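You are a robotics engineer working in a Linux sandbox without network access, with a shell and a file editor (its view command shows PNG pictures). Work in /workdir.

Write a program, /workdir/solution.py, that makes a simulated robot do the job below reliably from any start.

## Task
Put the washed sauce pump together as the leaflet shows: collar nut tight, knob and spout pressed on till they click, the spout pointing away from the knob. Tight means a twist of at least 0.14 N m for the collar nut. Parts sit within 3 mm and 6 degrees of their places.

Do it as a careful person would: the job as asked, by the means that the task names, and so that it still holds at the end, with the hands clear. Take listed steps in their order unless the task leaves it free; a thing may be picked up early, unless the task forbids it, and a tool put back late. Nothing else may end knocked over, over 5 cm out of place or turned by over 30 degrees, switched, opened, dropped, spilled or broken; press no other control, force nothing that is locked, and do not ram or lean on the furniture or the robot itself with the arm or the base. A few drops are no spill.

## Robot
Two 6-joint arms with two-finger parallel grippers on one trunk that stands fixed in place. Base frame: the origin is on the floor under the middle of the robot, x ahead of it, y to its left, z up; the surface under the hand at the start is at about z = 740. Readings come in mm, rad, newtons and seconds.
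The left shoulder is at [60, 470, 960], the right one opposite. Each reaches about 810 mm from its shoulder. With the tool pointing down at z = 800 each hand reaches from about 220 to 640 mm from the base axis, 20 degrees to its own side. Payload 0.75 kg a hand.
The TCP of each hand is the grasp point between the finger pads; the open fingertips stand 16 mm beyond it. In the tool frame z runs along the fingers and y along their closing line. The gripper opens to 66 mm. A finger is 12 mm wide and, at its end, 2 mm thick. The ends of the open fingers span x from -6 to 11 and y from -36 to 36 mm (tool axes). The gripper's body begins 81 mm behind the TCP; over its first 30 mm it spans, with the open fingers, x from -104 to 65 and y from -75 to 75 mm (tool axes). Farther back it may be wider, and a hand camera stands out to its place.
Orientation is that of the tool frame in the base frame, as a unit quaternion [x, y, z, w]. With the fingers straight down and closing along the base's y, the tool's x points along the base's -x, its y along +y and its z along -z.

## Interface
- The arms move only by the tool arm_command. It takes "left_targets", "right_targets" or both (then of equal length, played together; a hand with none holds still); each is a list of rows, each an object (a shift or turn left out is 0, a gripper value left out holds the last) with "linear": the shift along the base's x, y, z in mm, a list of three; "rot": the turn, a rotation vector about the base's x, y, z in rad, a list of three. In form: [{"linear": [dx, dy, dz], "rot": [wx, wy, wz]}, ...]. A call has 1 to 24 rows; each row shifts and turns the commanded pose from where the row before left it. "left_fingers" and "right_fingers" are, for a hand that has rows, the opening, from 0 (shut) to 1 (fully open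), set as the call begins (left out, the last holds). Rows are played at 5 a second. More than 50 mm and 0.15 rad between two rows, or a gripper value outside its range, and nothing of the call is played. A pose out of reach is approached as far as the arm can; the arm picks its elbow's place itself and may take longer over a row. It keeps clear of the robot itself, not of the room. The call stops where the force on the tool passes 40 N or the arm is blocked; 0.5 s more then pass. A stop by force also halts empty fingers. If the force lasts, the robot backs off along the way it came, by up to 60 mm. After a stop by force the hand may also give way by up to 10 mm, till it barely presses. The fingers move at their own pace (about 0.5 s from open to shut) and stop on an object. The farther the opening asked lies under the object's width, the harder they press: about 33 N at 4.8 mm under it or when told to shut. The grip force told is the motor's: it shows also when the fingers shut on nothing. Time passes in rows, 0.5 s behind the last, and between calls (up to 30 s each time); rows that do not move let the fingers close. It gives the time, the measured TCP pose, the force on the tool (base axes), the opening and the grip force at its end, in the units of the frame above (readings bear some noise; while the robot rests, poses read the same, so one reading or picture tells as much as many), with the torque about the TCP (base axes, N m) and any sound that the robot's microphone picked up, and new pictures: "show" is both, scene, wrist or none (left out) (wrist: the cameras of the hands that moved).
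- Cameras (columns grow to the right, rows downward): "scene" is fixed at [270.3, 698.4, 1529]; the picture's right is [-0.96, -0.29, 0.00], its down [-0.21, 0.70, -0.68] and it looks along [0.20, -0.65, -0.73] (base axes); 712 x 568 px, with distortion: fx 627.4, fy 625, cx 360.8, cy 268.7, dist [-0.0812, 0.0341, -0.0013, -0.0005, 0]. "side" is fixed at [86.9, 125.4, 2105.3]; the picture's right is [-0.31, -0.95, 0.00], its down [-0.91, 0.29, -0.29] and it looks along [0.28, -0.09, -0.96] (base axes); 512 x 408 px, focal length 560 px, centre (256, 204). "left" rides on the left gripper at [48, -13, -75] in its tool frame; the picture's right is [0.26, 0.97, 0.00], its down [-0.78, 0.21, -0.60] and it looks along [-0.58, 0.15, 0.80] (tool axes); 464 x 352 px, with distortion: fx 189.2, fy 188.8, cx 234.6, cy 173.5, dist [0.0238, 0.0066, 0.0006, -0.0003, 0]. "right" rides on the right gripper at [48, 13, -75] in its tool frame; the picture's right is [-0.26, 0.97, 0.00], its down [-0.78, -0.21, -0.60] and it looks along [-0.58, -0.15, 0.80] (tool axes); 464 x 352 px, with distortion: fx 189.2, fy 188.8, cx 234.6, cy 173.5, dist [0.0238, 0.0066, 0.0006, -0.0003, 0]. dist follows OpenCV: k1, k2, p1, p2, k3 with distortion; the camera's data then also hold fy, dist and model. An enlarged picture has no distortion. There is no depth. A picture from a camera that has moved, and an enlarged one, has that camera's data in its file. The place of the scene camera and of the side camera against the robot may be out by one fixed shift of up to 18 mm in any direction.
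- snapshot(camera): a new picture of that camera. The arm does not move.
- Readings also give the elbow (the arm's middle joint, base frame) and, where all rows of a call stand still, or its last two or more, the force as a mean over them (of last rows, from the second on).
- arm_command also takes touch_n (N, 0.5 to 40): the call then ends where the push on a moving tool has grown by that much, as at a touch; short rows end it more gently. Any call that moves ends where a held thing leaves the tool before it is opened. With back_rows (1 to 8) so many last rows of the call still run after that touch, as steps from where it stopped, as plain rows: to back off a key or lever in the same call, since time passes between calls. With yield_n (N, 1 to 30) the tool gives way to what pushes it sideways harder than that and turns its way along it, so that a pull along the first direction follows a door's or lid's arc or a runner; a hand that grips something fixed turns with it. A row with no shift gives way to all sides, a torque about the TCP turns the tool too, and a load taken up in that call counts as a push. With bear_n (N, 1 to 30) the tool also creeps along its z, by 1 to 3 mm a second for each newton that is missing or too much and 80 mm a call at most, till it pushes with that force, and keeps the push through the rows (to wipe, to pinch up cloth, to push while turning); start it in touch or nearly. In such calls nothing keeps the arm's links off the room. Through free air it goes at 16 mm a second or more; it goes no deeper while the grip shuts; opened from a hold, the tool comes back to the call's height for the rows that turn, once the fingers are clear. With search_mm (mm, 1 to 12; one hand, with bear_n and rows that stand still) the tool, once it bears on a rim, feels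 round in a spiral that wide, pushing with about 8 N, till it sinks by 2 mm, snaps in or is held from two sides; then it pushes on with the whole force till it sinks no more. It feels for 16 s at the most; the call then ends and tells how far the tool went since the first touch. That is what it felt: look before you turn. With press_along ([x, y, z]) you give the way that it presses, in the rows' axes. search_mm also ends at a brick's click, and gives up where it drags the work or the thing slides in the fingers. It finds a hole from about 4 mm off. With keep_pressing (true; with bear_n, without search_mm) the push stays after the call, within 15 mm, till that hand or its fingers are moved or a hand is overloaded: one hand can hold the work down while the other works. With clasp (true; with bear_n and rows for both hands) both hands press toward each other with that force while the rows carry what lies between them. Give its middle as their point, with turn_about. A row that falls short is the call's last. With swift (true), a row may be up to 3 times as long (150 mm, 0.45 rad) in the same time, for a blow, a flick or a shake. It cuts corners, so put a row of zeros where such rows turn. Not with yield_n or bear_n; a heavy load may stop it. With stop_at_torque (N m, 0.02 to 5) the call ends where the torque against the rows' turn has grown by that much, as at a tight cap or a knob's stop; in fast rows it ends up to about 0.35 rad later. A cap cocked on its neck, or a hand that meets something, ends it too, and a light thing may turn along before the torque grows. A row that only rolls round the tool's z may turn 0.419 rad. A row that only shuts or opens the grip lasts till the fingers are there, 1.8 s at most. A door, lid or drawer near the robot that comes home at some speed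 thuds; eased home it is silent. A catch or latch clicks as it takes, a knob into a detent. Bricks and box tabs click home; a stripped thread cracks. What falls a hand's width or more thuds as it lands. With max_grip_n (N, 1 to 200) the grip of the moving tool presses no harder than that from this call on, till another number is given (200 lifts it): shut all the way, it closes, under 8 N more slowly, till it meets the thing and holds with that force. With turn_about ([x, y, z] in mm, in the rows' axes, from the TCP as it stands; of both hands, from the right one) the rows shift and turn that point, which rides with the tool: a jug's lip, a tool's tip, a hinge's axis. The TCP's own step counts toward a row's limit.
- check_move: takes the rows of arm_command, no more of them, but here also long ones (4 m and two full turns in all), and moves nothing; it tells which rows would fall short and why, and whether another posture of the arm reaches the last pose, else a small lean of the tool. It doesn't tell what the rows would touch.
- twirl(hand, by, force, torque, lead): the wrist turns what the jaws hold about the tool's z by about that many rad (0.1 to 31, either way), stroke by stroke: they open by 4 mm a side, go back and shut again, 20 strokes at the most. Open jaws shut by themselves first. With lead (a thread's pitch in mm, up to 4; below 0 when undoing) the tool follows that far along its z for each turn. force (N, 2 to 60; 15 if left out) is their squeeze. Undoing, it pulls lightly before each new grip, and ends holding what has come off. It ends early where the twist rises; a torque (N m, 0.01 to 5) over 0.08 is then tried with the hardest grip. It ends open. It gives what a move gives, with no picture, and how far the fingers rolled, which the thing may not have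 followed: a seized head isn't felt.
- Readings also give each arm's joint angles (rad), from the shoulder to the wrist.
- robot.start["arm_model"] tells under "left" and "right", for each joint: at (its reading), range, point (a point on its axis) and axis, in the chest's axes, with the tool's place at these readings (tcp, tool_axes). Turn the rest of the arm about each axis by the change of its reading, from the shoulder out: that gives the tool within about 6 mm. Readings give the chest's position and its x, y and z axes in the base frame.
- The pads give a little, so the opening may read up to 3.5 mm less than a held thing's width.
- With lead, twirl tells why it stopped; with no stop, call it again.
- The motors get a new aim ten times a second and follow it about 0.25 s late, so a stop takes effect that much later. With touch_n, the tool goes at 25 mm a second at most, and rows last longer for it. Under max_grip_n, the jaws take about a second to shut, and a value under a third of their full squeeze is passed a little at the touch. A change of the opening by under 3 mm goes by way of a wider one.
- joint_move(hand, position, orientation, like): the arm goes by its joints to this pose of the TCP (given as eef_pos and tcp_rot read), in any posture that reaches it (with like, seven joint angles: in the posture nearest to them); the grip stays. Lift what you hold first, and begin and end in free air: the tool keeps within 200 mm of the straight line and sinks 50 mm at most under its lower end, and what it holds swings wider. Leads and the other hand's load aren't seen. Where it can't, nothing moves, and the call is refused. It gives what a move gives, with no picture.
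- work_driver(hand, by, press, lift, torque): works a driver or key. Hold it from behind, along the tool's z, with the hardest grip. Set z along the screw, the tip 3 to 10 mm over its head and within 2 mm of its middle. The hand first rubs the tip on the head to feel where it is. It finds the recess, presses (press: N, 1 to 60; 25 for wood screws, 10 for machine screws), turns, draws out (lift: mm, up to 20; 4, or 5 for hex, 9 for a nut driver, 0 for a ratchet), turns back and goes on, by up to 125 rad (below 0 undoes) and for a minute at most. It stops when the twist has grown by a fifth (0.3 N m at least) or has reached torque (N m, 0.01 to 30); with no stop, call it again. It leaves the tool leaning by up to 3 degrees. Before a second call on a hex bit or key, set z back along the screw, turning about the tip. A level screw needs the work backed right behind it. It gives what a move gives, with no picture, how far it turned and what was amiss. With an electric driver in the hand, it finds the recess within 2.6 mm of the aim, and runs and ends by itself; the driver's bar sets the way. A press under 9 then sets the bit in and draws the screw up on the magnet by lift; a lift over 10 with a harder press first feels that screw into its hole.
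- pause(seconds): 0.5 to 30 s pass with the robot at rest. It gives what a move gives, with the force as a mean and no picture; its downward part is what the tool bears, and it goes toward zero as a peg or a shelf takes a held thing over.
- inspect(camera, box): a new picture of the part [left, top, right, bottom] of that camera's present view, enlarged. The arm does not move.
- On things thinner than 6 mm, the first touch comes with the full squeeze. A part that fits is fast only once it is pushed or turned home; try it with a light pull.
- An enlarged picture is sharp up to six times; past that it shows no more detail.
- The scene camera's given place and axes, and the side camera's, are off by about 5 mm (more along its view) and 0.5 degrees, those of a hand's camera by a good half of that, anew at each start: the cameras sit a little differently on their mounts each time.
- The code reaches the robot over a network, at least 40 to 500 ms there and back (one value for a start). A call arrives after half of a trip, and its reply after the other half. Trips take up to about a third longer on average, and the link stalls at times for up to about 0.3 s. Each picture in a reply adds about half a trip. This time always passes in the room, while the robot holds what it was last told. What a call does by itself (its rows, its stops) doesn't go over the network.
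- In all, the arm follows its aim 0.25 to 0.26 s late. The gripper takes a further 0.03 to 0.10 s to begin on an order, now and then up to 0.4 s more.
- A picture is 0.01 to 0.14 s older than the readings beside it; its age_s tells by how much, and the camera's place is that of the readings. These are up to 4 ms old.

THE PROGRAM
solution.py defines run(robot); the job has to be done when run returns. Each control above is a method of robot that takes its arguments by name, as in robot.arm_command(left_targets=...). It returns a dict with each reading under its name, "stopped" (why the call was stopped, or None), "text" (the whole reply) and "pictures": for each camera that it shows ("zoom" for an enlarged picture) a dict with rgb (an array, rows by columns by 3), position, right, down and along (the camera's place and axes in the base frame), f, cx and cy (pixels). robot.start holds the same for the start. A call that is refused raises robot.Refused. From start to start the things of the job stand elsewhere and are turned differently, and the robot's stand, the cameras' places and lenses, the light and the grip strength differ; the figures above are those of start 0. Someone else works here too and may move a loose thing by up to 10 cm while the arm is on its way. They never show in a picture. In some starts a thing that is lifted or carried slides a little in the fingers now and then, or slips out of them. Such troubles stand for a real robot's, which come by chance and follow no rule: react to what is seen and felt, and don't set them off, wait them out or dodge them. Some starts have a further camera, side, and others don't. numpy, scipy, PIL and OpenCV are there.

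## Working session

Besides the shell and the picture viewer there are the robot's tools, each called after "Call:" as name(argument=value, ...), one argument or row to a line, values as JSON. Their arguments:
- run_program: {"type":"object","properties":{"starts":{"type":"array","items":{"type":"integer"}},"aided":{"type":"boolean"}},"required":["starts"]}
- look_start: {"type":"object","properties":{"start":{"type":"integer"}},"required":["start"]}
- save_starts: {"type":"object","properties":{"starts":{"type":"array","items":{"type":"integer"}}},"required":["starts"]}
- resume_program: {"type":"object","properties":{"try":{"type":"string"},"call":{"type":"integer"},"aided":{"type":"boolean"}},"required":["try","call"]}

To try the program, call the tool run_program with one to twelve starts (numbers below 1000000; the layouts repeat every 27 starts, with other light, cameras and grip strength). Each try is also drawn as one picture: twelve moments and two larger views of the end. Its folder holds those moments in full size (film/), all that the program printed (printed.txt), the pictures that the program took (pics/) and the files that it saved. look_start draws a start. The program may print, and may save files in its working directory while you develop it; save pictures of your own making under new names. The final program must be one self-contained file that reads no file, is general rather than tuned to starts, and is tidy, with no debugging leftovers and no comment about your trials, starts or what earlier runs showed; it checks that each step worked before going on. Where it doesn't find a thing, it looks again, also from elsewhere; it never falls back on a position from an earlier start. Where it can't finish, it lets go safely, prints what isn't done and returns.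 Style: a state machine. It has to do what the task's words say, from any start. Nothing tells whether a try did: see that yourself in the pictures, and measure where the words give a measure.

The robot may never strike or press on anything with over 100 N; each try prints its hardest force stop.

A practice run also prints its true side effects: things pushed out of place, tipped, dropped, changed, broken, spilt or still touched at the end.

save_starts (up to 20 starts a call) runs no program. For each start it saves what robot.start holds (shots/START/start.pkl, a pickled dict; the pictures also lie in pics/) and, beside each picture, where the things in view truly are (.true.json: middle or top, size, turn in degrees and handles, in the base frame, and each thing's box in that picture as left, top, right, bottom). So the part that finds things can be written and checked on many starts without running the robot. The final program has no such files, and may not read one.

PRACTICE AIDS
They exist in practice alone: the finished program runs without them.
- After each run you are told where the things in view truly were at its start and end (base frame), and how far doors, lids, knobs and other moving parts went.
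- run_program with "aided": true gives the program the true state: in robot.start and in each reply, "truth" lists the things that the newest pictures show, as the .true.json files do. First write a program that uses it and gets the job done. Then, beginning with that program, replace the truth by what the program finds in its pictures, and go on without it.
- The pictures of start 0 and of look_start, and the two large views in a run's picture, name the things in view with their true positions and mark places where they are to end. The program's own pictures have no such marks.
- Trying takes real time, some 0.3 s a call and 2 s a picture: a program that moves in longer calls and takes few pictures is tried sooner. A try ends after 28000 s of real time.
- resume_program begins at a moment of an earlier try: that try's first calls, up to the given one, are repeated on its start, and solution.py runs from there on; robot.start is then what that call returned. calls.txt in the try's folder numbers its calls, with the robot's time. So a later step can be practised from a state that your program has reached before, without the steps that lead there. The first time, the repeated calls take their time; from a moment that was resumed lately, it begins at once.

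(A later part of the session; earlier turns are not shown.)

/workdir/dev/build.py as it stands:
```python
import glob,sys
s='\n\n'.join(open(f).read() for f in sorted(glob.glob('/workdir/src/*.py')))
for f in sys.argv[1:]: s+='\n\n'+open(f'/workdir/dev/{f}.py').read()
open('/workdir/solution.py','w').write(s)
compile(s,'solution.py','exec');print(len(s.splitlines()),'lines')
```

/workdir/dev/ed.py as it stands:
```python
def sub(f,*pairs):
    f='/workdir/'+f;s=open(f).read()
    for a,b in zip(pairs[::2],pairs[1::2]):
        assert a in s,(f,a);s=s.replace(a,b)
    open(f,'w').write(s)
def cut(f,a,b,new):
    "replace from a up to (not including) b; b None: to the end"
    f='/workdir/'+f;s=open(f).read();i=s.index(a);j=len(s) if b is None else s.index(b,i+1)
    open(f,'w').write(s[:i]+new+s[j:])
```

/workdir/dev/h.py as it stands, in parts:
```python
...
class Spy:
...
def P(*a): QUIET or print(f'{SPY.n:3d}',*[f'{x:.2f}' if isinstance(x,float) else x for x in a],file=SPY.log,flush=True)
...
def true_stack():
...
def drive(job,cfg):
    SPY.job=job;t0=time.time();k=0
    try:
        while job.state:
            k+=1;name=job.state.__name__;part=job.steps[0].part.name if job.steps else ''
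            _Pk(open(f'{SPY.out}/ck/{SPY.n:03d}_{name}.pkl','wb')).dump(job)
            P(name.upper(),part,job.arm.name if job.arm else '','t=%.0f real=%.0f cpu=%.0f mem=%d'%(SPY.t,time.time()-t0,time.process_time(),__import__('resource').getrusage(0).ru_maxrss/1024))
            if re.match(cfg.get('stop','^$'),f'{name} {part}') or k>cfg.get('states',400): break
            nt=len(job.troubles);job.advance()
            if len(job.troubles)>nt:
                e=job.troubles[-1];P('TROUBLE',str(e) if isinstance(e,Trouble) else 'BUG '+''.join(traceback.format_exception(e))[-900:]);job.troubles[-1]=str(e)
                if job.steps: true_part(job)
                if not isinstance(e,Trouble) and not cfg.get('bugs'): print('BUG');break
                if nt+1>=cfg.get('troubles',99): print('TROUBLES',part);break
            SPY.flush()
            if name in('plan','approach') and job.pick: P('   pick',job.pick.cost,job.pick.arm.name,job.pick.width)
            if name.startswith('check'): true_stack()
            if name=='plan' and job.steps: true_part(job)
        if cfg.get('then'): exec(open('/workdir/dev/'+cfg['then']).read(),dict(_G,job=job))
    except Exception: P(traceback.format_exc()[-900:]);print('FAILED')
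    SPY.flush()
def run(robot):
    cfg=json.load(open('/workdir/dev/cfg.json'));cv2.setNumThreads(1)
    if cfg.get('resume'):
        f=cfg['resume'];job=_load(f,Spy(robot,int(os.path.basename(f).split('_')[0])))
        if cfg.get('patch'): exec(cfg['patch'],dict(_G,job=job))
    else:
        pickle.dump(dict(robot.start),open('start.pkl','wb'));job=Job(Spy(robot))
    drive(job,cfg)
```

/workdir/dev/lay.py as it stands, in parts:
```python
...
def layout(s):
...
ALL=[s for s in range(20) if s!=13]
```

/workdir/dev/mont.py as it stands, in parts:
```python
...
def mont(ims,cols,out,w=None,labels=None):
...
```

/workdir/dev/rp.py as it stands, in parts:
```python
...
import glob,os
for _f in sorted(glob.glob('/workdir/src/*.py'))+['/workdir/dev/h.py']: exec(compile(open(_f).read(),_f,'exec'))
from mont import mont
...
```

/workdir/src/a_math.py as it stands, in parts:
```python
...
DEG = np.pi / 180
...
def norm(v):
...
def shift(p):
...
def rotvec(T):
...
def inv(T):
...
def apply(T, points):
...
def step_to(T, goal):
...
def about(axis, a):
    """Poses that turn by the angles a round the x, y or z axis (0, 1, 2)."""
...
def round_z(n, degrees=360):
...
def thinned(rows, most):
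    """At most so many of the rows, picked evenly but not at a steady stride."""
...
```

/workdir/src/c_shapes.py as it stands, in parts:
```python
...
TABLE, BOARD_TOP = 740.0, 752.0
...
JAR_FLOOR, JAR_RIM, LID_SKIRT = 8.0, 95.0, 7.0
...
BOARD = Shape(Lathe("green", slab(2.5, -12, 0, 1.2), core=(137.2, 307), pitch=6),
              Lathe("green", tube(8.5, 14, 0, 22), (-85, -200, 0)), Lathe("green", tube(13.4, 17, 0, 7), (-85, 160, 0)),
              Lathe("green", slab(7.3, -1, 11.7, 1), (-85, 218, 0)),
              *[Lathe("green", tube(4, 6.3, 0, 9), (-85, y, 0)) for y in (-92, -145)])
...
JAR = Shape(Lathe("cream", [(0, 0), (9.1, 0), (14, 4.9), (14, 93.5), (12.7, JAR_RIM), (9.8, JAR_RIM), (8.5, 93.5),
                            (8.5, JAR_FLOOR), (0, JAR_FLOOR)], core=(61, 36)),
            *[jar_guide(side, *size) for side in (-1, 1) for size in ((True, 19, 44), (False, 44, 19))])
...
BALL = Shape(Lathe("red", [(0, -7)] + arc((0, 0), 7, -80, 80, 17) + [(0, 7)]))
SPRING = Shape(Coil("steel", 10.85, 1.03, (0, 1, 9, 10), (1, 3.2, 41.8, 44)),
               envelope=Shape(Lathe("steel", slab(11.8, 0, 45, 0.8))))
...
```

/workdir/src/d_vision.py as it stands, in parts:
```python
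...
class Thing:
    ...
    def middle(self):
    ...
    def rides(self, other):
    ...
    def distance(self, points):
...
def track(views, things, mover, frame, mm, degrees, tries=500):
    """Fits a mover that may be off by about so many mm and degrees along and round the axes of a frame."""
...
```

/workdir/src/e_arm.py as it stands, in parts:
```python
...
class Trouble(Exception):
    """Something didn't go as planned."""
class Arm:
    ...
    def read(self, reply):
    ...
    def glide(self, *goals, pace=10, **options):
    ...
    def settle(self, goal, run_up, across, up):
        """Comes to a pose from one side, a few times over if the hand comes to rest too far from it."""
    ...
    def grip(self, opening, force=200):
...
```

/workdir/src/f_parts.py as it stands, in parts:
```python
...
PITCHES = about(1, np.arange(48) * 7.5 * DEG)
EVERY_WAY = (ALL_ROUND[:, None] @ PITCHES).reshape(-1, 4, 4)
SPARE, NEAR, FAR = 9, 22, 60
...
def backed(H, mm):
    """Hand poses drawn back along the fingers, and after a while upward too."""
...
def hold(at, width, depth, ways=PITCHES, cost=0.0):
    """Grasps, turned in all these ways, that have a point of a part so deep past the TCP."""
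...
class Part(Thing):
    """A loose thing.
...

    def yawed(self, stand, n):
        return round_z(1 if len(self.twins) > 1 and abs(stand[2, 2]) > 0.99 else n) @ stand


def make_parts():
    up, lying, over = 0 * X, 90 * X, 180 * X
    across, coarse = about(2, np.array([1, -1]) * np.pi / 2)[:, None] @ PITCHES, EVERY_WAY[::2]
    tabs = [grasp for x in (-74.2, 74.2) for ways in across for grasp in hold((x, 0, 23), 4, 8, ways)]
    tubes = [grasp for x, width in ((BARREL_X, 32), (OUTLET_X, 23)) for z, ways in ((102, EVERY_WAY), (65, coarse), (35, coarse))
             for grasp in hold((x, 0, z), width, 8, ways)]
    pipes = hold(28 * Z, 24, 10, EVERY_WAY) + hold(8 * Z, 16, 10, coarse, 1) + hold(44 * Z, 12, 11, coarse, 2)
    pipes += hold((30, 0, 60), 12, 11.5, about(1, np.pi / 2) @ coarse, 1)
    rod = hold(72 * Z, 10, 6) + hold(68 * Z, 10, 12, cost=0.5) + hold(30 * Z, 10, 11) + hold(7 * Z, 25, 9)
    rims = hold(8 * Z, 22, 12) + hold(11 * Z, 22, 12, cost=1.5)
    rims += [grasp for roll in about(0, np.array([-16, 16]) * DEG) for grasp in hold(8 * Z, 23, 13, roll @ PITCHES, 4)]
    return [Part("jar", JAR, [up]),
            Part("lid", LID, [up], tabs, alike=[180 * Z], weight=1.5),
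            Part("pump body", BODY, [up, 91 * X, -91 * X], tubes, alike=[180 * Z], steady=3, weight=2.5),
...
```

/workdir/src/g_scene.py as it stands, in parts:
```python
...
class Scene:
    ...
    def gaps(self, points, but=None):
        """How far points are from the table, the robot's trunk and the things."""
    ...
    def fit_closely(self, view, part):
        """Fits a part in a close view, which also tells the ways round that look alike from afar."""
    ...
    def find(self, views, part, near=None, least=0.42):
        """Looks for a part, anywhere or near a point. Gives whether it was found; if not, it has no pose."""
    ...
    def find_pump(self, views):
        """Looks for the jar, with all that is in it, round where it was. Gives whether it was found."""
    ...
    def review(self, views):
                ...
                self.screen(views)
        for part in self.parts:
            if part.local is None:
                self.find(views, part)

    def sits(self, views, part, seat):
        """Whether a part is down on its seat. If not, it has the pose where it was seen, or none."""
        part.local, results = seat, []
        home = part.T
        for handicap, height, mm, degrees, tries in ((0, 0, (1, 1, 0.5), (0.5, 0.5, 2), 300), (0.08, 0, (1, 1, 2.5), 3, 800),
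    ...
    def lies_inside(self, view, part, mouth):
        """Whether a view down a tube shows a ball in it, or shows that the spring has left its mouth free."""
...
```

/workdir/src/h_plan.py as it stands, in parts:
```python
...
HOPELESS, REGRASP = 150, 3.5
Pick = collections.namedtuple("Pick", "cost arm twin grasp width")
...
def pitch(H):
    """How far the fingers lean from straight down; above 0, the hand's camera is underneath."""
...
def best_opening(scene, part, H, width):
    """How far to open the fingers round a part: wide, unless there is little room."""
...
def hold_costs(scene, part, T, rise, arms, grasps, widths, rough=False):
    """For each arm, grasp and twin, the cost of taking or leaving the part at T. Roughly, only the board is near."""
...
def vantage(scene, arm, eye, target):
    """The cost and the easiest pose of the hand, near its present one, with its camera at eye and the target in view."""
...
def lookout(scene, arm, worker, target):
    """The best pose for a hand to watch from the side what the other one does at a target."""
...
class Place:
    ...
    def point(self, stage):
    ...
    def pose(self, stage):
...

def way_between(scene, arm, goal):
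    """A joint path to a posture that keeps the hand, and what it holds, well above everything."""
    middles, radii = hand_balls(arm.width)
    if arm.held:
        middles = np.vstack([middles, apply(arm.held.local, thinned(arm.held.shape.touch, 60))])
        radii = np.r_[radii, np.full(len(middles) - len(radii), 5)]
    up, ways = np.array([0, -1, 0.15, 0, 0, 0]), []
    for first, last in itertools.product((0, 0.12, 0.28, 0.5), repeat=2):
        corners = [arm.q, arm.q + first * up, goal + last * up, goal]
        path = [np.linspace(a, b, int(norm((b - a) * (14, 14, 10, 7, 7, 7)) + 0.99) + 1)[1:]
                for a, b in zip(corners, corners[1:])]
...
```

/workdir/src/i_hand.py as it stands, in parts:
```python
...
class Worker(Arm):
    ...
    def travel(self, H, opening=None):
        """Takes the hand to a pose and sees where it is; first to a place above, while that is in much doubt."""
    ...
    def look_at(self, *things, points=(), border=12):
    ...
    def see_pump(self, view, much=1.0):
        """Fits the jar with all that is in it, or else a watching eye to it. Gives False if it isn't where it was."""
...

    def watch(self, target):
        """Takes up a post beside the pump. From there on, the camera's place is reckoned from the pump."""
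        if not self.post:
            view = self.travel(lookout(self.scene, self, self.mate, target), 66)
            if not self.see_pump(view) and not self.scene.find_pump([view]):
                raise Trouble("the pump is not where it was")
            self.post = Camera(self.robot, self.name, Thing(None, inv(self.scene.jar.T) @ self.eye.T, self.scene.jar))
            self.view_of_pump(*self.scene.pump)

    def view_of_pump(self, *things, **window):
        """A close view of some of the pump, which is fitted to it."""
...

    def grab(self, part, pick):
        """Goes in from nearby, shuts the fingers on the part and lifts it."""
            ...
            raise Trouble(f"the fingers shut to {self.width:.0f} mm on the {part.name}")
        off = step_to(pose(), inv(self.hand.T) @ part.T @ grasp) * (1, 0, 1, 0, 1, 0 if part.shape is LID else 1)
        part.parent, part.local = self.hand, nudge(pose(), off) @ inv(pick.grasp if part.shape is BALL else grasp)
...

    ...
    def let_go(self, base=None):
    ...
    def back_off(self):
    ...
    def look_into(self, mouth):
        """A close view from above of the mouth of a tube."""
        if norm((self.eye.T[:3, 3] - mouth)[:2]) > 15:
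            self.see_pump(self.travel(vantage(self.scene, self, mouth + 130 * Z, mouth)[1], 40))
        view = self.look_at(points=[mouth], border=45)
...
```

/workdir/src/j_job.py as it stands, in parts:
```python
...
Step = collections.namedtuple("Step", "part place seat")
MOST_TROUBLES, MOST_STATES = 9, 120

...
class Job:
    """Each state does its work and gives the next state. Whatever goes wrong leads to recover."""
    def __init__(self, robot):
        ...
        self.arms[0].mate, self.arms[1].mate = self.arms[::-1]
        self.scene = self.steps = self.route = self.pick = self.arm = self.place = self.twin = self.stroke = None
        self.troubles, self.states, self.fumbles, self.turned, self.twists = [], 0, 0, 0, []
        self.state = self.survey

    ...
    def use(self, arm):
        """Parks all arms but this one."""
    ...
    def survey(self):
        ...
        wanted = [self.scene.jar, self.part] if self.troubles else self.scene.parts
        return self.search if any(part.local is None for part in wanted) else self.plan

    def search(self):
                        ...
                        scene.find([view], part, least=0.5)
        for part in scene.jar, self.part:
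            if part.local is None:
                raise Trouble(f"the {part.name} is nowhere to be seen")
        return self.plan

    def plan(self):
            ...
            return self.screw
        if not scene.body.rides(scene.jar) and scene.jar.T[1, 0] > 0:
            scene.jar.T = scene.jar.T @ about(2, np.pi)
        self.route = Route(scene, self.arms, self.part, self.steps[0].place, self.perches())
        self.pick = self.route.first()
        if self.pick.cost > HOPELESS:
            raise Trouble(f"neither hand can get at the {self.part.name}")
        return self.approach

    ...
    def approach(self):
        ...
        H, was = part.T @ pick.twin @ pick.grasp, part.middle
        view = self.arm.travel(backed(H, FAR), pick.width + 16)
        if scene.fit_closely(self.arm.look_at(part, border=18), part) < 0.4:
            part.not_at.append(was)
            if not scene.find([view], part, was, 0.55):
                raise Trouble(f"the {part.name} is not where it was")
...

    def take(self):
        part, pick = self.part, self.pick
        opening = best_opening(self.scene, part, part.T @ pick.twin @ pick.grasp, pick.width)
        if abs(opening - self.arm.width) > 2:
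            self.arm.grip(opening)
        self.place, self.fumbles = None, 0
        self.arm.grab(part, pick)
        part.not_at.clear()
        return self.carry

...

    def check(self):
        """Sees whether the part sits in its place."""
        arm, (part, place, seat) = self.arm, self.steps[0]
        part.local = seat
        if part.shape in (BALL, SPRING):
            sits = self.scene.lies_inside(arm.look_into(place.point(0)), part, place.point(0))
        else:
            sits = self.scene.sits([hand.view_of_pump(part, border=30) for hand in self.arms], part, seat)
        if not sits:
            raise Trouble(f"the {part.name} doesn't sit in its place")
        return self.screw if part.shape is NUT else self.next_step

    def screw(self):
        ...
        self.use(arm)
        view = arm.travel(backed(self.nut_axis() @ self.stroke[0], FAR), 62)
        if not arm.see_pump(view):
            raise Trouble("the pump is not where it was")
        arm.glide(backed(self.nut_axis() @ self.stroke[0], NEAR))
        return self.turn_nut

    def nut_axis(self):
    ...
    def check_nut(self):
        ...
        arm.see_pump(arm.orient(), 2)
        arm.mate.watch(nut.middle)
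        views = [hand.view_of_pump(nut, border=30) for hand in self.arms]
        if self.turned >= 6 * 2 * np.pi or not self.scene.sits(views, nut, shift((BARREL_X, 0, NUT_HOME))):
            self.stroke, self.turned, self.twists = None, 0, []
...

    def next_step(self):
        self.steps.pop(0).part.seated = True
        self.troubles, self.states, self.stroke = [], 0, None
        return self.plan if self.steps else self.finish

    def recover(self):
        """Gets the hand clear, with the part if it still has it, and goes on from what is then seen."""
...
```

View /workdir/v/a.png

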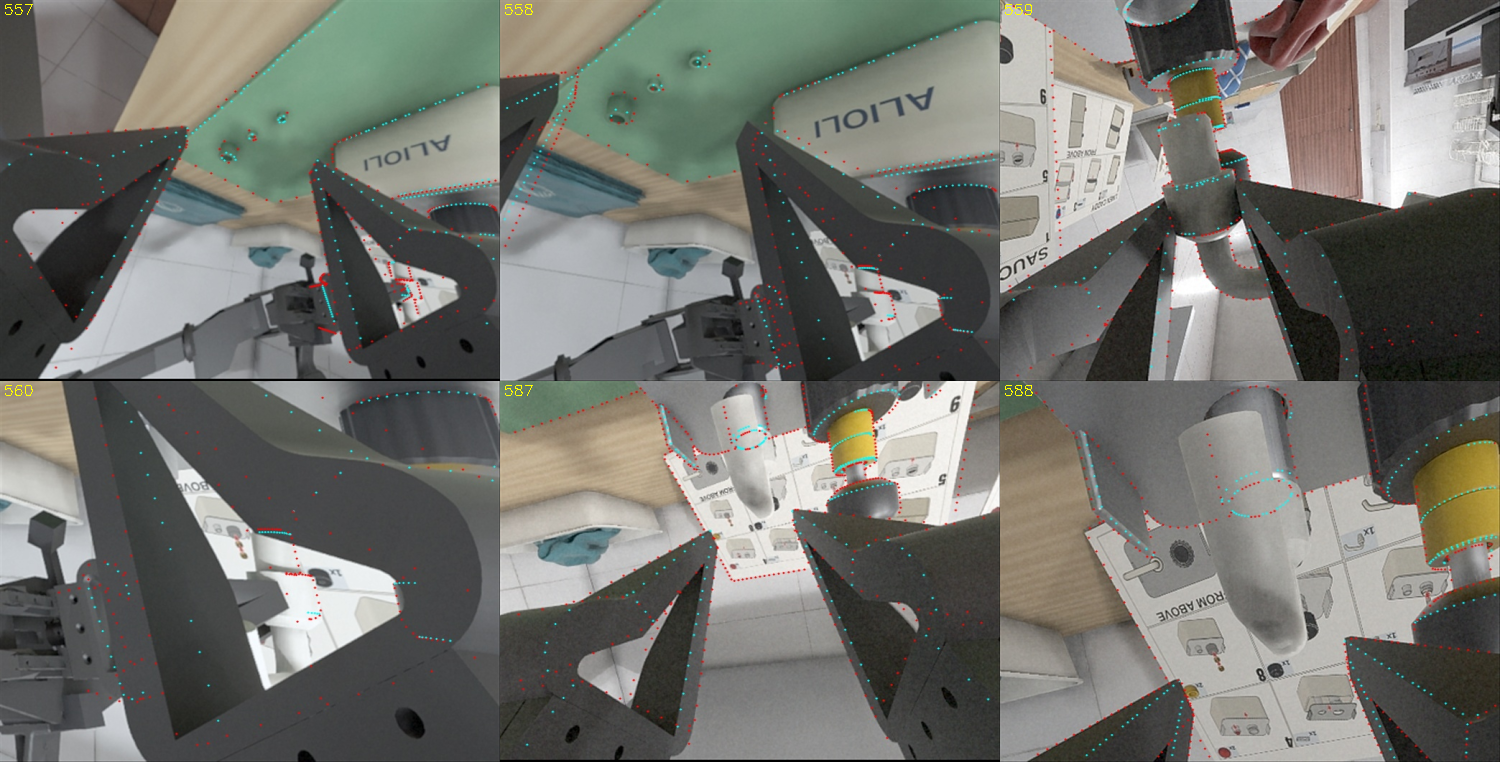

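```bash
cd /workdir && cat > /tmp/t1.py <<'E'
exec(open('/workdir/dev/lay.py').read())
def pc(J,wanted):
    W=J.scene;sv=[(p,p.parent,p.local) for p in W.parts];c={}
    for part,place,seat in J.steps:
        if part in wanted and part.local is not None: c[part]=(hold_costs(W,part,part.T,45,J.arms,part.grasps,part.widths).min((0,2))+part.costs).min()
        part.parent,part.local=place.base,seat
    for p,a,b in sv: p.parent,p.local=a,b
    return c
for s in ALL:
    J=layout(s);W=J.scene;t0=time.time();c=pc(J,W.parts);bad=[p for p in c if c[p]>5]
    print(s,'jar',apply(inv(W.board.T),W.jar.middle)[:2].round(),W.jar.middle[:2].round(),'%.1fs'%(time.time()-t0),[(p.name,int(min(c[p],999)),tuple(apply(inv(W.board.T),p.middle)[:2].astype(int))) for p in bad])
    bad=[p for p in bad if W.jar.distance(p.middle)<120]
    if not bad: continue
    T=W.jar.T;pts=apply(T,np.vstack([JAR.touch,thinned(JAR.skin,1500)]))+2*Z
    for nm,w in(('front',-Y),('left',-X),('right',X)):
        o=[]
        for d in range(15,151,15):
            v=T[:3,:3]@w*d
            g=W.gaps(pts+v+2*Z,W.jar).min()
            if g<3: o.append('X');break
            W.jar.T=shift(v)@T;o.append('/'.join('%d'%min(x,99) for x in pc(J,bad).values()));W.jar.T=T
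        print('    ',nm,*o)
E
python3 /tmp/t1.py 2>&1 | sed 's/np.int64//g'
```

```text
0 jar [50. -0.] [525.  50.] 2.9s [('spout', 179, ((134), (-1)))]
     front X
     left X
     right X
1 jar [50.  0.] [525.  50.] 4.5s []
2 jar [50. -0.] [525.  50.] 4.5s []
3 jar [50. -0.] [ 575. -100.] 3.7s []
4 jar [50. -0.] [525.  50.] 2.8s [('ring', 111, ((159), (60)))]
     front X
     left X
     right X
5 jar [50. -0.] [525.  -0.] 3.1s []
6 jar [50. -0.] [525.  -0.] 4.3s [('plunger', 152, ((130), (21)))]
     front 40 1 0 0 0 X
     left 99 99 99 99 X
     right 99 22 0 0 X
7 jar [50. -1.] [525. -51.] 3.9s [('ring', 163, ((128), (4)))]
     front X
     left 99 99 99 99 X
     right X
8 jar [50. -1.] [575. -51.] 5.1s []
9 jar [50. -0.] [575.  -0.] 4.0s []
10 jar [50. -1.] [525.  49.] 3.3s [('collar nut', 8, ((152), (53)))]
     front 8 X
     left 99 99 99 99 99 X
     right 4 X
11 jar [50.  0.] [ 525. -100.] 5.0s []
12 jar [50. -0.] [625.  50.] 2.6s [('plunger', 41, ((-211), (-90)))]
14 jar [50.  0.] [525.  50.] 3.5s [('ring', 174, ((133), (10)))]
     front X
     left X
     right X
15 jar [50. -0.] [ 525. -150.] 4.2s []
16 jar [50. -1.] [525.  49.] 4.1s []
17 jar [50.  0.] [525.  50.] 3.3s [('ring', 191, ((153), (54)))]
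     front 99 40 40 12 3 3 3 X
     left 99 99 99 X
     right 68 68 43 38 X
18 jar [50.  0.] [575. -50.] 4.1s []
19 jar [50.  1.] [575.   1.] 2.4s [('plunger', 239, ((155), (25)))]
     front X
     left X
     right X
```

```bash
cd /workdir && cat > /tmp/t2.py <<'E'
exec(open('/workdir/dev/lay.py').read())
ims=[];L=[int(a) for a in sys.argv[1:]]
for s in L:
    J=layout(s);W=J.scene;im=np.full((480,860,3),255,np.uint8)
    for t,c in zip([W.board]+W.parts,[(0,160,0)]+[(0,0,0),(90,90,90),(200,0,0),(0,0,0),(120,0,120),(200,120,0),(0,100,200),(150,150,0),(0,200,220),(0,200,220),(0,0,255),(0,0,255)]):
        if t.local is None: continue
        p=apply(inv(W.board.T)@t.T,t.shape.edge[t.shape.crease] if t in(W.board,W.jar,W.lid) else t.shape.edge);uv=np.c_[430-p[:,1],220-p[:,0]].astype(int);uv=np.clip(uv,0,(859,479));im[uv[:,1],uv[:,0]]=c
    im=cv2.erode(im,np.ones((2,2)));ims.append(im);print(s,W.jar.T[2,3],rotvec(W.jar.T)/DEG)
mont(ims,3,'/workdir/v/a.png',640,[str(s) for s in L])
E
python3 /tmp/t2.py 0 4 6 7 10 12 14 17 19
```

```text
0 749.6972644346607 [ -0.1  -0.  -89.9]
4 750.2126073015924 [  0.    0.  -89.7]
6 751.7887779800717 [ -0.   -0.1 -90. ]
7 751.6947332913129 [  0.4   0.6 -89.9]
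10 752.3441779925595 [  0.8   0.5 -90. ]
12 751.5821629723717 [  0.    0.3 -89.9]
14 750.0340976236017 [ -0.3  -0.  -89.8]
17 752.3642919255673 [  0.    0.  -89.9]
19 750.2553649765634 [  0.1  -0.3 -89.8]
```

View /workdir/v/a.png

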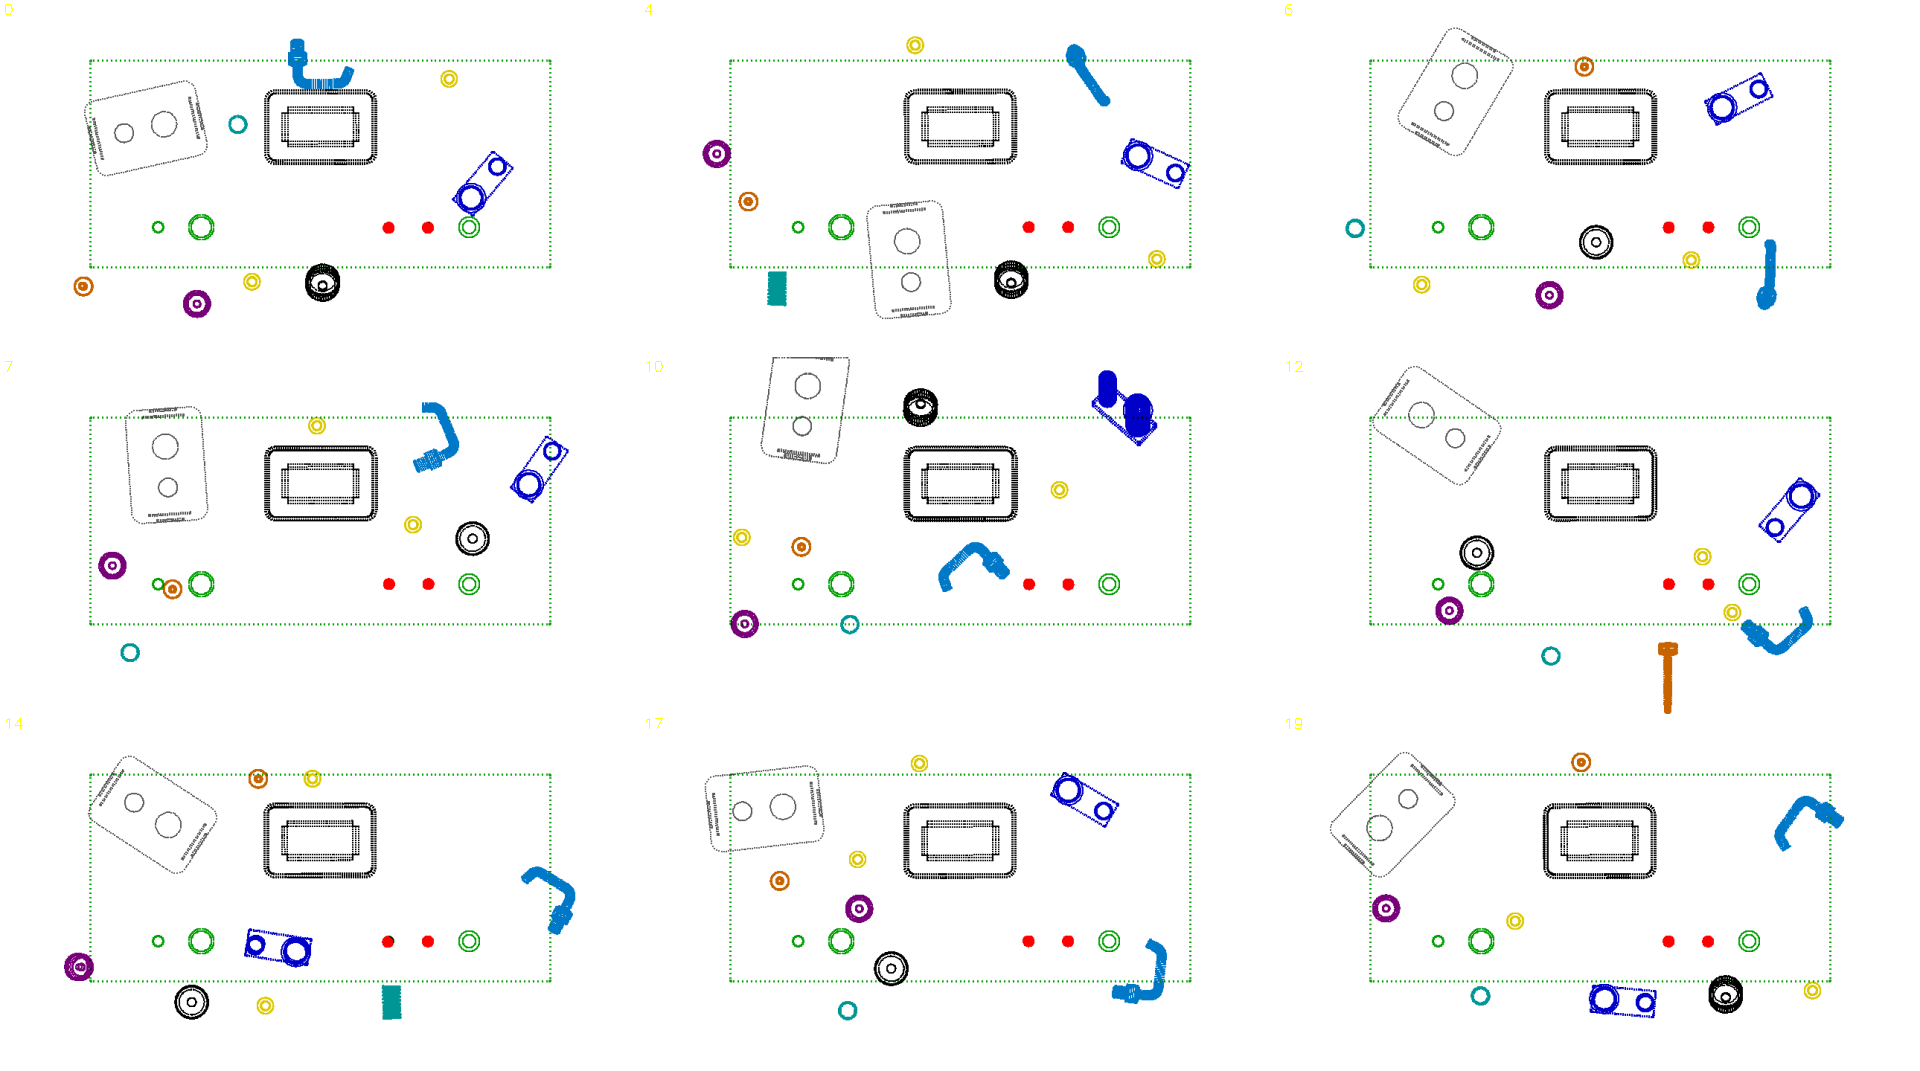

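```bash
cd /workdir && python3 - <<'E'
s=open('/tmp/t1.py').read()
s=s.replace("for s in ALL:","for s in (0,4,6,7,10,14,17,19):").replace("+2*Z\n","+2*Z;pts[:,2]=np.maximum(pts[:,2],BOARD_TOP+6)\n").replace("pts+v+2*Z","pts+v").replace("if g<3:","if g<min(4,W.gaps(pts,W.jar).min()-1):")
open('/tmp/t1.py','w').write(s)
E
python3 /tmp/t1.py 2>&1 | sed 's/np.int64//g'
```

```text
0 jar [50. -0.] [525.  50.] 3.1s [('spout', 179, ((134), (-1)))]
     front 99 99 1 1 1 1 1 1 0 X
     left 99 X
     right 99 1 1 1 1 1 1 1 0 X
4 jar [50. -0.] [525.  50.] 2.5s [('ring', 111, ((159), (60)))]
     front 66 35 34 X
     left 99 99 99 99 99 99 99 99 99 99
     right 41 35 18 14 6 2 X
6 jar [50. -0.] [525.  -0.] 3.6s [('plunger', 152, ((130), (21)))]
     front 40 1 0 0 0 X
     left 99 99 99 99 X
     right 99 22 0 0 X
7 jar [50. -1.] [525. -51.] 3.8s [('ring', 163, ((128), (4)))]
     front 99 99 99 99 9 1 1 1 1 1
     left 99 99 99 99 X
     right 99 99 X
10 jar [50. -1.] [525.  49.] 4.2s [('collar nut', 8, ((152), (53)))]
     front 8 X
     left 99 99 99 99 99 X
     right 4 0 X
14 jar [50.  0.] [525.  50.] 2.4s [('ring', 174, ((133), (10)))]
     front 99 99 99 5 X
     left 99 99 99 99 X
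     right 99 99 99 3 1 0 0 0 0 0
17 jar [50.  0.] [525.  50.] 2.9s [('ring', 191, ((153), (54)))]
     front 99 40 40 12 3 3 3 X
     left 99 99 99 X
     right 68 68 43 38 X
19 jar [50.  1.] [575.   1.] 2.1s [('plunger', 239, ((155), (25)))]
     front 99 99 99 99 30 11 8 6 6 X
     left 99 99 99 99 99 99 99 99 X
     right 99 99 78 9 9 6 6 6 6 6
```

```bash
cd /workdir && cat > /tmp/e.py <<'E'
import sys;sys.path.insert(0,'/workdir/dev')
from ed import *
sub('src/f_parts.py','''    across, coarse = about(2, np.array([1, -1]) * np.pi / 2)[:, None] @ PITCHES, EVERY_WAY[::2]
    tabs = [grasp for x in (-74.2, 74.2) for ways in across for grasp in hold((x, 0, 23), 4, 8, ways)]
''','''    across, along = (np.vstack(round_z(4)[k::2, None] @ PITCHES) for k in (1, 0))
    coarse = EVERY_WAY[::2]
    tabs = hold((-74.2, 0, 23), 4, 8, across) + hold((74.2, 0, 23), 4, 8, across)
    walls = [grasp for at, ways in ((-72.2 * X, across), (72.2 * X, across), (-47.2 * Y, along))
             for grasp in hold(at + (JAR_RIM - 8) * Z, 5.5, 6, ways)]
''','Part("jar", JAR, [up])','Part("jar", JAR, [up], walls)')
sub('src/h_plan.py','''def way_between(''','''def access(scene, arms, steps, parts, way=(0, 0, 0)):
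    """The cost of taking each of these parts once the steps before its own are done, with the jar moved by so much."""
    costs, saved = {}, {part: (part.parent, part.local) for part in scene.parts}
    scene.jar.T = shift(way) @ scene.jar.T
    for part, place, seat in steps:
        if part in parts:
            cost = hold_costs(scene, part, part.T, 45, arms, part.grasps, part.widths).min((0, 2)) + part.costs
            costs[part] = 60 * np.tanh(cost.min() / 60)
        part.parent, part.local = place.base, seat
    for part in scene.parts:
        part.parent, part.local = saved[part]
    return costs


def best_tug(scene, arms, steps):
    """What to hold, how, and which way to pull, to get the jar away from parts behind it. None if it may stay."""
    jar, handle = scene.jar, scene.lid if scene.lid.seated else scene.jar
    loose = [part for part in scene.parts if part.local is not None and not part.rides(jar)]
    now = access(scene, arms, steps, [part for part in loose if jar.distance(part.middle) < 220])
    blocked = [part for part in now if now[part] > 7 and jar.distance(part.middle) < 120]
    walls = apply(jar.T, thinned(JAR.skin[JAR.skin[:, 2] < 40], 900))
    walls[:, 2] = np.maximum(walls[:, 2], BOARD_TOP + 8)
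    best, tug = 25 if scene.lid.seated else 3, None

    def room(way):
        on_board = (BOARD.high - abs(apply(inv(scene.board.T), walls + way)))[:, :2].min()
        return min([on_board + 20] + [thing.distance(walls + way).min() for thing in (scene.board, *loose)])

    def gain(parts, way):
        return sum(now[part] - cost for part, cost in access(scene, arms, steps, parts, way).items())

    for side in (-Y, X, -X) if blocked else ():
        leading = handle.grasps[:, :3, 3] @ side > 35
        grasps, widths = handle.grasps[leading], handle.widths[leading]
        for way in np.outer(np.arange(15, 136, 15), jar.T[:3, :3] @ side * (1, 1, 0)):
            if not leading.any() or room(way) < min(7, room(0) - 1):
                break
            cost = np.max([hold_costs(scene, handle, shift(k * way) @ handle.T, 0, arms, grasps, widths) for k in (0, 1)], 0)
            cost = cost[..., 0] + handle.costs[leading]
            (a, k), trouble = np.unravel_index(cost.argmin(), cost.shape), cost.min() / 2 + norm(way) / 40
            if gain(blocked, way) - trouble > best and (worth := gain(now, way) - trouble) > best:
                best, tug = worth, (handle, Pick(cost.min(), arms[a], pose(), grasps[k], widths[k]), way)
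    return tug


def way_between(''')
cut('src/i_hand.py','    def grab(self','        off = step_to(pose()','''    def take_hold(self, part, pick):
        """Goes in from nearby and shuts the fingers on the part."""
        grasp = pick.twin @ pick.grasp
        back, opening = -8 * (part.T @ grasp)[:3, 2], best_opening(self.scene, part, part.T @ grasp, pick.width)
        if abs(opening - self.width) > 2:
            self.grip(opening)
        self.settle(backed(part.T @ grasp, NEAR), back, 2.5, 3.5)
        if part.rides(self.scene.jar):
            self.view_of_pump(part, border=30)
        elif track([self.look_at(part)], [part], part, shift(apply(part.T @ grasp, 8 * Z)), 1.5, 1) < 0.35:
            raise Trouble(f"the {part.name} is no longer in front of the hand")
        self.settle(part.T @ grasp, back, 1.6, 1.6)
        self.grip(0, part.squeeze)
        if not max(pick.width - 6, 0.5) < self.width < pick.width + 4:
            raise Trouble(f"the fingers shut to {self.width:.0f} mm on the {part.name}")

    def grab(self, part, pick):
        """Takes hold of the part and lifts it."""
        self.take_hold(part, pick)
        grasp = pick.twin @ pick.grasp
''')
sub('src/g_scene.py','''        for part in self.parts:
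            if part.local is None:
                self.find(views, part)
''','''        for part in self.parts:
            if part.local is None:
                self.find(views, part)
            elif part.parent and not part.seated:
                was = part.parent, part.local
                if not self.find(views, part, self.jar.middle, 0.6):
                    part.parent, part.local = was
''')
sub('src/j_job.py','''        self.troubles, self.states, self.fumbles, self.turned, self.twists = [], 0, 0, 0, []''','''        self.troubles, self.states, self.fumbles, self.tugs, self.turned, self.twists = [], 0, 0, [], 0, []''',
'''for part in wanted) else self.plan''','''for part in wanted) else self.make_room''',
'''        for part in scene.jar, self.part:
            if part.local is None:
                raise Trouble(f"the {part.name} is nowhere to be seen")
        return self.plan
''','''        if self.part.local is None and self.place is self.steps[0].place:
            return self.check
        for part in scene.jar, self.part:
            if part.local is None:
                raise Trouble(f"the {part.name} is nowhere to be seen")
        return self.make_room

    def make_room(self):
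        """Sees whether the jar stands in the way of a part."""
        scene = self.scene
        if not scene.body.rides(scene.jar) and scene.jar.T[1, 0] > 0:
            scene.jar.T = scene.jar.T @ about(2, np.pi)
        if len(self.tugs) < MOST_TUGS and (tug := best_tug(scene, self.arms, self.steps)):
            self.tugs.append(tug)
            return self.tug
        return self.plan

    def tug(self):
        """Slides the jar along the board."""
        handle, pick, way = self.tugs[-1]
        arm, jar = pick.arm, self.scene.jar
        self.use(arm)
        arm.go_to_pump(backed(handle.T @ pick.grasp, FAR), pick.width + 16)
        arm.take_hold(handle, pick)
        jar.T = shift(way) @ jar.T
        arm.glide(shift(way) @ arm.hand.T, pace=6, free=False)
        arm.glide(arm.hand.T, free=False)
        arm.grip(pick.width + 16)
        arm.back_off()
        return self.survey
''','''        if not scene.body.rides(scene.jar) and scene.jar.T[1, 0] > 0:
            scene.jar.T = scene.jar.T @ about(2, np.pi)
        self.route''','''        self.route''',
'MOST_TROUBLES, MOST_STATES = 9, 120','MOST_TROUBLES, MOST_STATES, MOST_TUGS = 9, 120, 5',
'''        if self.pick.cost > HOPELESS:
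            raise''','''        if self.pick.cost > HOPELESS:
            self.part.lose()
            raise''',
'''        view = self.arm.travel(backed(H, FAR), pick.width + 16)
        if scene.fit_closely(self.arm.look_at(part, border=18), part) < 0.4:
            part.not_at.append(was)
''','''        if part.parent:
            self.arm.go_to_pump(backed(H, FAR), pick.width + 16)
            return self.take
        view = self.arm.travel(backed(H, FAR), pick.width + 16)
        if scene.fit_closely(self.arm.look_at(part, border=18), part) < 0.4:
            part.lose()
''','''        part, pick = self.part, self.pick
        opening = best_opening(self.scene, part, part.T @ pick.twin @ pick.grasp, pick.width)
        if abs(opening - self.arm.width) > 2:
            self.arm.grip(opening)
        self.place, self.fumbles = None, 0
        self.arm.grab(part, pick)
        part.not_at.clear()
''','''        self.place, self.fumbles = None, 0
        self.arm.grab(self.part, self.pick)
        self.part.not_at.clear()
''','''        part.local = seat
        if part.shape in (BALL, SPRING):
            sits = self.scene.lies_inside(arm.look_into(place.point(0)), part, place.point(0))
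        else:
            sits = self.scene.sits([hand.view_of_pump(part, border=30) for hand in self.arms], part, seat)
        if not sits:
''','''        part.parent, part.local = place.base, seat
        if part.shape in (BALL, SPRING):
            sits = self.scene.lies_inside(arm.look_into(place.point(0)), part, place.point(0))
        else:
            sits = self.scene.sits(self.both_views(part), part, seat)
        if place.pressed and (sits := arm.clicked):
            part.parent, part.local = place.base, seat
        if not sits:
''','''    def check(self):''','''    def both_views(self, part):
        """Close views of a part of the pump from both hands."""
        for arm in self.arms:
            if norm(arm.hand.T[:3, 3] - part.middle) > 190:
                arm.watch(part.middle)
        return [arm.view_of_pump(part, border=30) for arm in self.arms]

    def check(self):''',
'''        view = arm.travel(backed(self.nut_axis() @ self.stroke[0], FAR), 62)
        if not arm.see_pump(view):
            raise Trouble("the pump is not where it was")
''','''        arm.go_to_pump(backed(self.nut_axis() @ self.stroke[0], FAR), 62)
''','''        arm.mate.watch(nut.middle)
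        views = [hand.view_of_pump(nut, border=30) for hand in self.arms]
''','''        views = self.both_views(nut)
''','''        self.troubles, self.states, self.stroke = [], 0, None
        return self.plan if''','''        self.troubles, self.states, self.stroke = [], 0, None
        for arm in self.arms:
            arm.clicked = False
        return self.make_room if''',
'''            if arm.held:
                arm.let_go()
                self.part.local = None
            elif arm.reply[arm.name + "_grasp_force"] > 3:
                arm.let_go()
            arm.back_off()
''','''            part, goal = arm.held, self.steps[0].place
            if part or arm.reply[arm.name + "_grasp_force"] > 3:
                arm.let_go()
            if part:
                part.local, over_goal = None, self.place is goal and norm((part.T - goal.pose(-1))[:2, 3]) < 15
            arm.back_off()
            if part and over_goal:
                return self.check
''')
sub('src/f_parts.py','''    def yawed(self''','''    def lose(self):
        """Forgets where the part is, and doubts that place from now on."""
        self.not_at.append(self.middle)
        self.parent = self.local = None

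    def yawed(self''')
sub('src/i_hand.py','''    def watch(self''','''    def go_to_pump(self, H, opening):
        """Takes the hand to a pose near the pump, and finds the pump from there."""
        view = self.travel(H, opening)
        if not self.see_pump(view) and not self.scene.find_pump([view]):
            raise Trouble("the pump is not where it was")

    def watch(self''','''            view = self.travel(lookout(self.scene, self, self.mate, target), 66)
            if not self.see_pump(view) and not self.scene.find_pump([view]):
                raise Trouble("the pump is not where it was")
''','''            self.go_to_pump(lookout(self.scene, self, self.mate, target), 66)
''','''self.see_pump(self.travel(vantage(self.scene, self, mouth + 130 * Z, mouth)[1], 40))''','''self.go_to_pump(vantage(self.scene, self, mouth + 130 * Z, mouth)[1], 40)''')
E
python3 /tmp/e.py && cat > /tmp/t3.py <<'E'
exec(open('/workdir/dev/lay.py').read())
for s in ALL:
    J=layout(s);W=J.scene
    for k in range(3):
        t0=time.time();t=best_tug(W,J.arms,J.steps)
        if not t: print(s,'none %.1fs'%(time.time()-t0));break
        h,p,w=t;print(s,h.name,p.arm.name,'cost %.1f'%p.cost,'pitch %.0f'%(pitch(h.T@p.grasp)/DEG),w,'%.1fs'%(time.time()-t0),end=' | ');W.jar.T=shift(w)@W.jar.T
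E
python3 /tmp/t3.py
```

```text
0 jar right cost 0.2 pitch -37 [  0. -30.   0.] 11.6s | 0 none 1.9s
1 none 2.7s
2 none 2.9s
3 none 2.1s
4 jar right cost 0.2 pitch -38 [  0.4 -90.   -0. ] 11.9s | 4 none 1.7s
5 none 1.9s
6 jar right cost 0.1 pitch -30 [-45.  -0.  -0.] 11.1s | 6 none 3.3s
7 jar right cost 0.0 pitch -16 [-90.   -0.1   0. ] 12.1s | 7 none 2.6s
8 none 1.8s
9 none 1.5s
10 jar right cost 0.2 pitch -38 [  0. -30.  -0.] 5.3s | 10 none 2.2s
11 none 3.0s
12 none 2.0s
14 jar right cost 0.2 pitch -37 [  0.3 -75.    0. ] 12.5s | 14 none 1.9s
15 none 2.2s
16 none 3.0s
17 jar left cost 0.0 pitch -15 [-75.   -0.2   0. ] 13.9s | 17 none 3.0s
18 none 2.1s
19 jar right cost 0.2 pitch -38 [  0.3 -90.    0. ] 14.5s | 19 none 1.8s
```

```bash
cd /workdir && cat > /tmp/e.py <<'E'
import sys;sys.path.insert(0,'/workdir/dev')
from ed import *
sub('dev/h.py',"""        pickle.dump(dict(robot.start),open('start.pkl','wb'));job=Job(Spy(robot))
""","""        S=dict(robot.start)
        if int(sum(S['left_eef_pos'])*10)%100<100*cfg.get('noside',0): S['pictures']={k:v for k,v in S['pictures'].items() if k!='side'}
        pickle.dump(S,open('start.pkl','wb'));spy=Spy(robot);spy.start=S;job=Job(spy);P('CAMERAS',*S['pictures'])
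""","""            if name.startswith('check'): true_stack()
""","""            if name.startswith('check') or name=='survey' and job.tugs: true_stack()
            if name=='tug': P('   TUG',job.tugs[-1][2],job.arm.force)
""")
E
python3 /tmp/e.py && echo '{"troubles":4,"noside":0.4}' > dev/cfg.json && python3 dev/build.py h
```

```text
2416 lines
```

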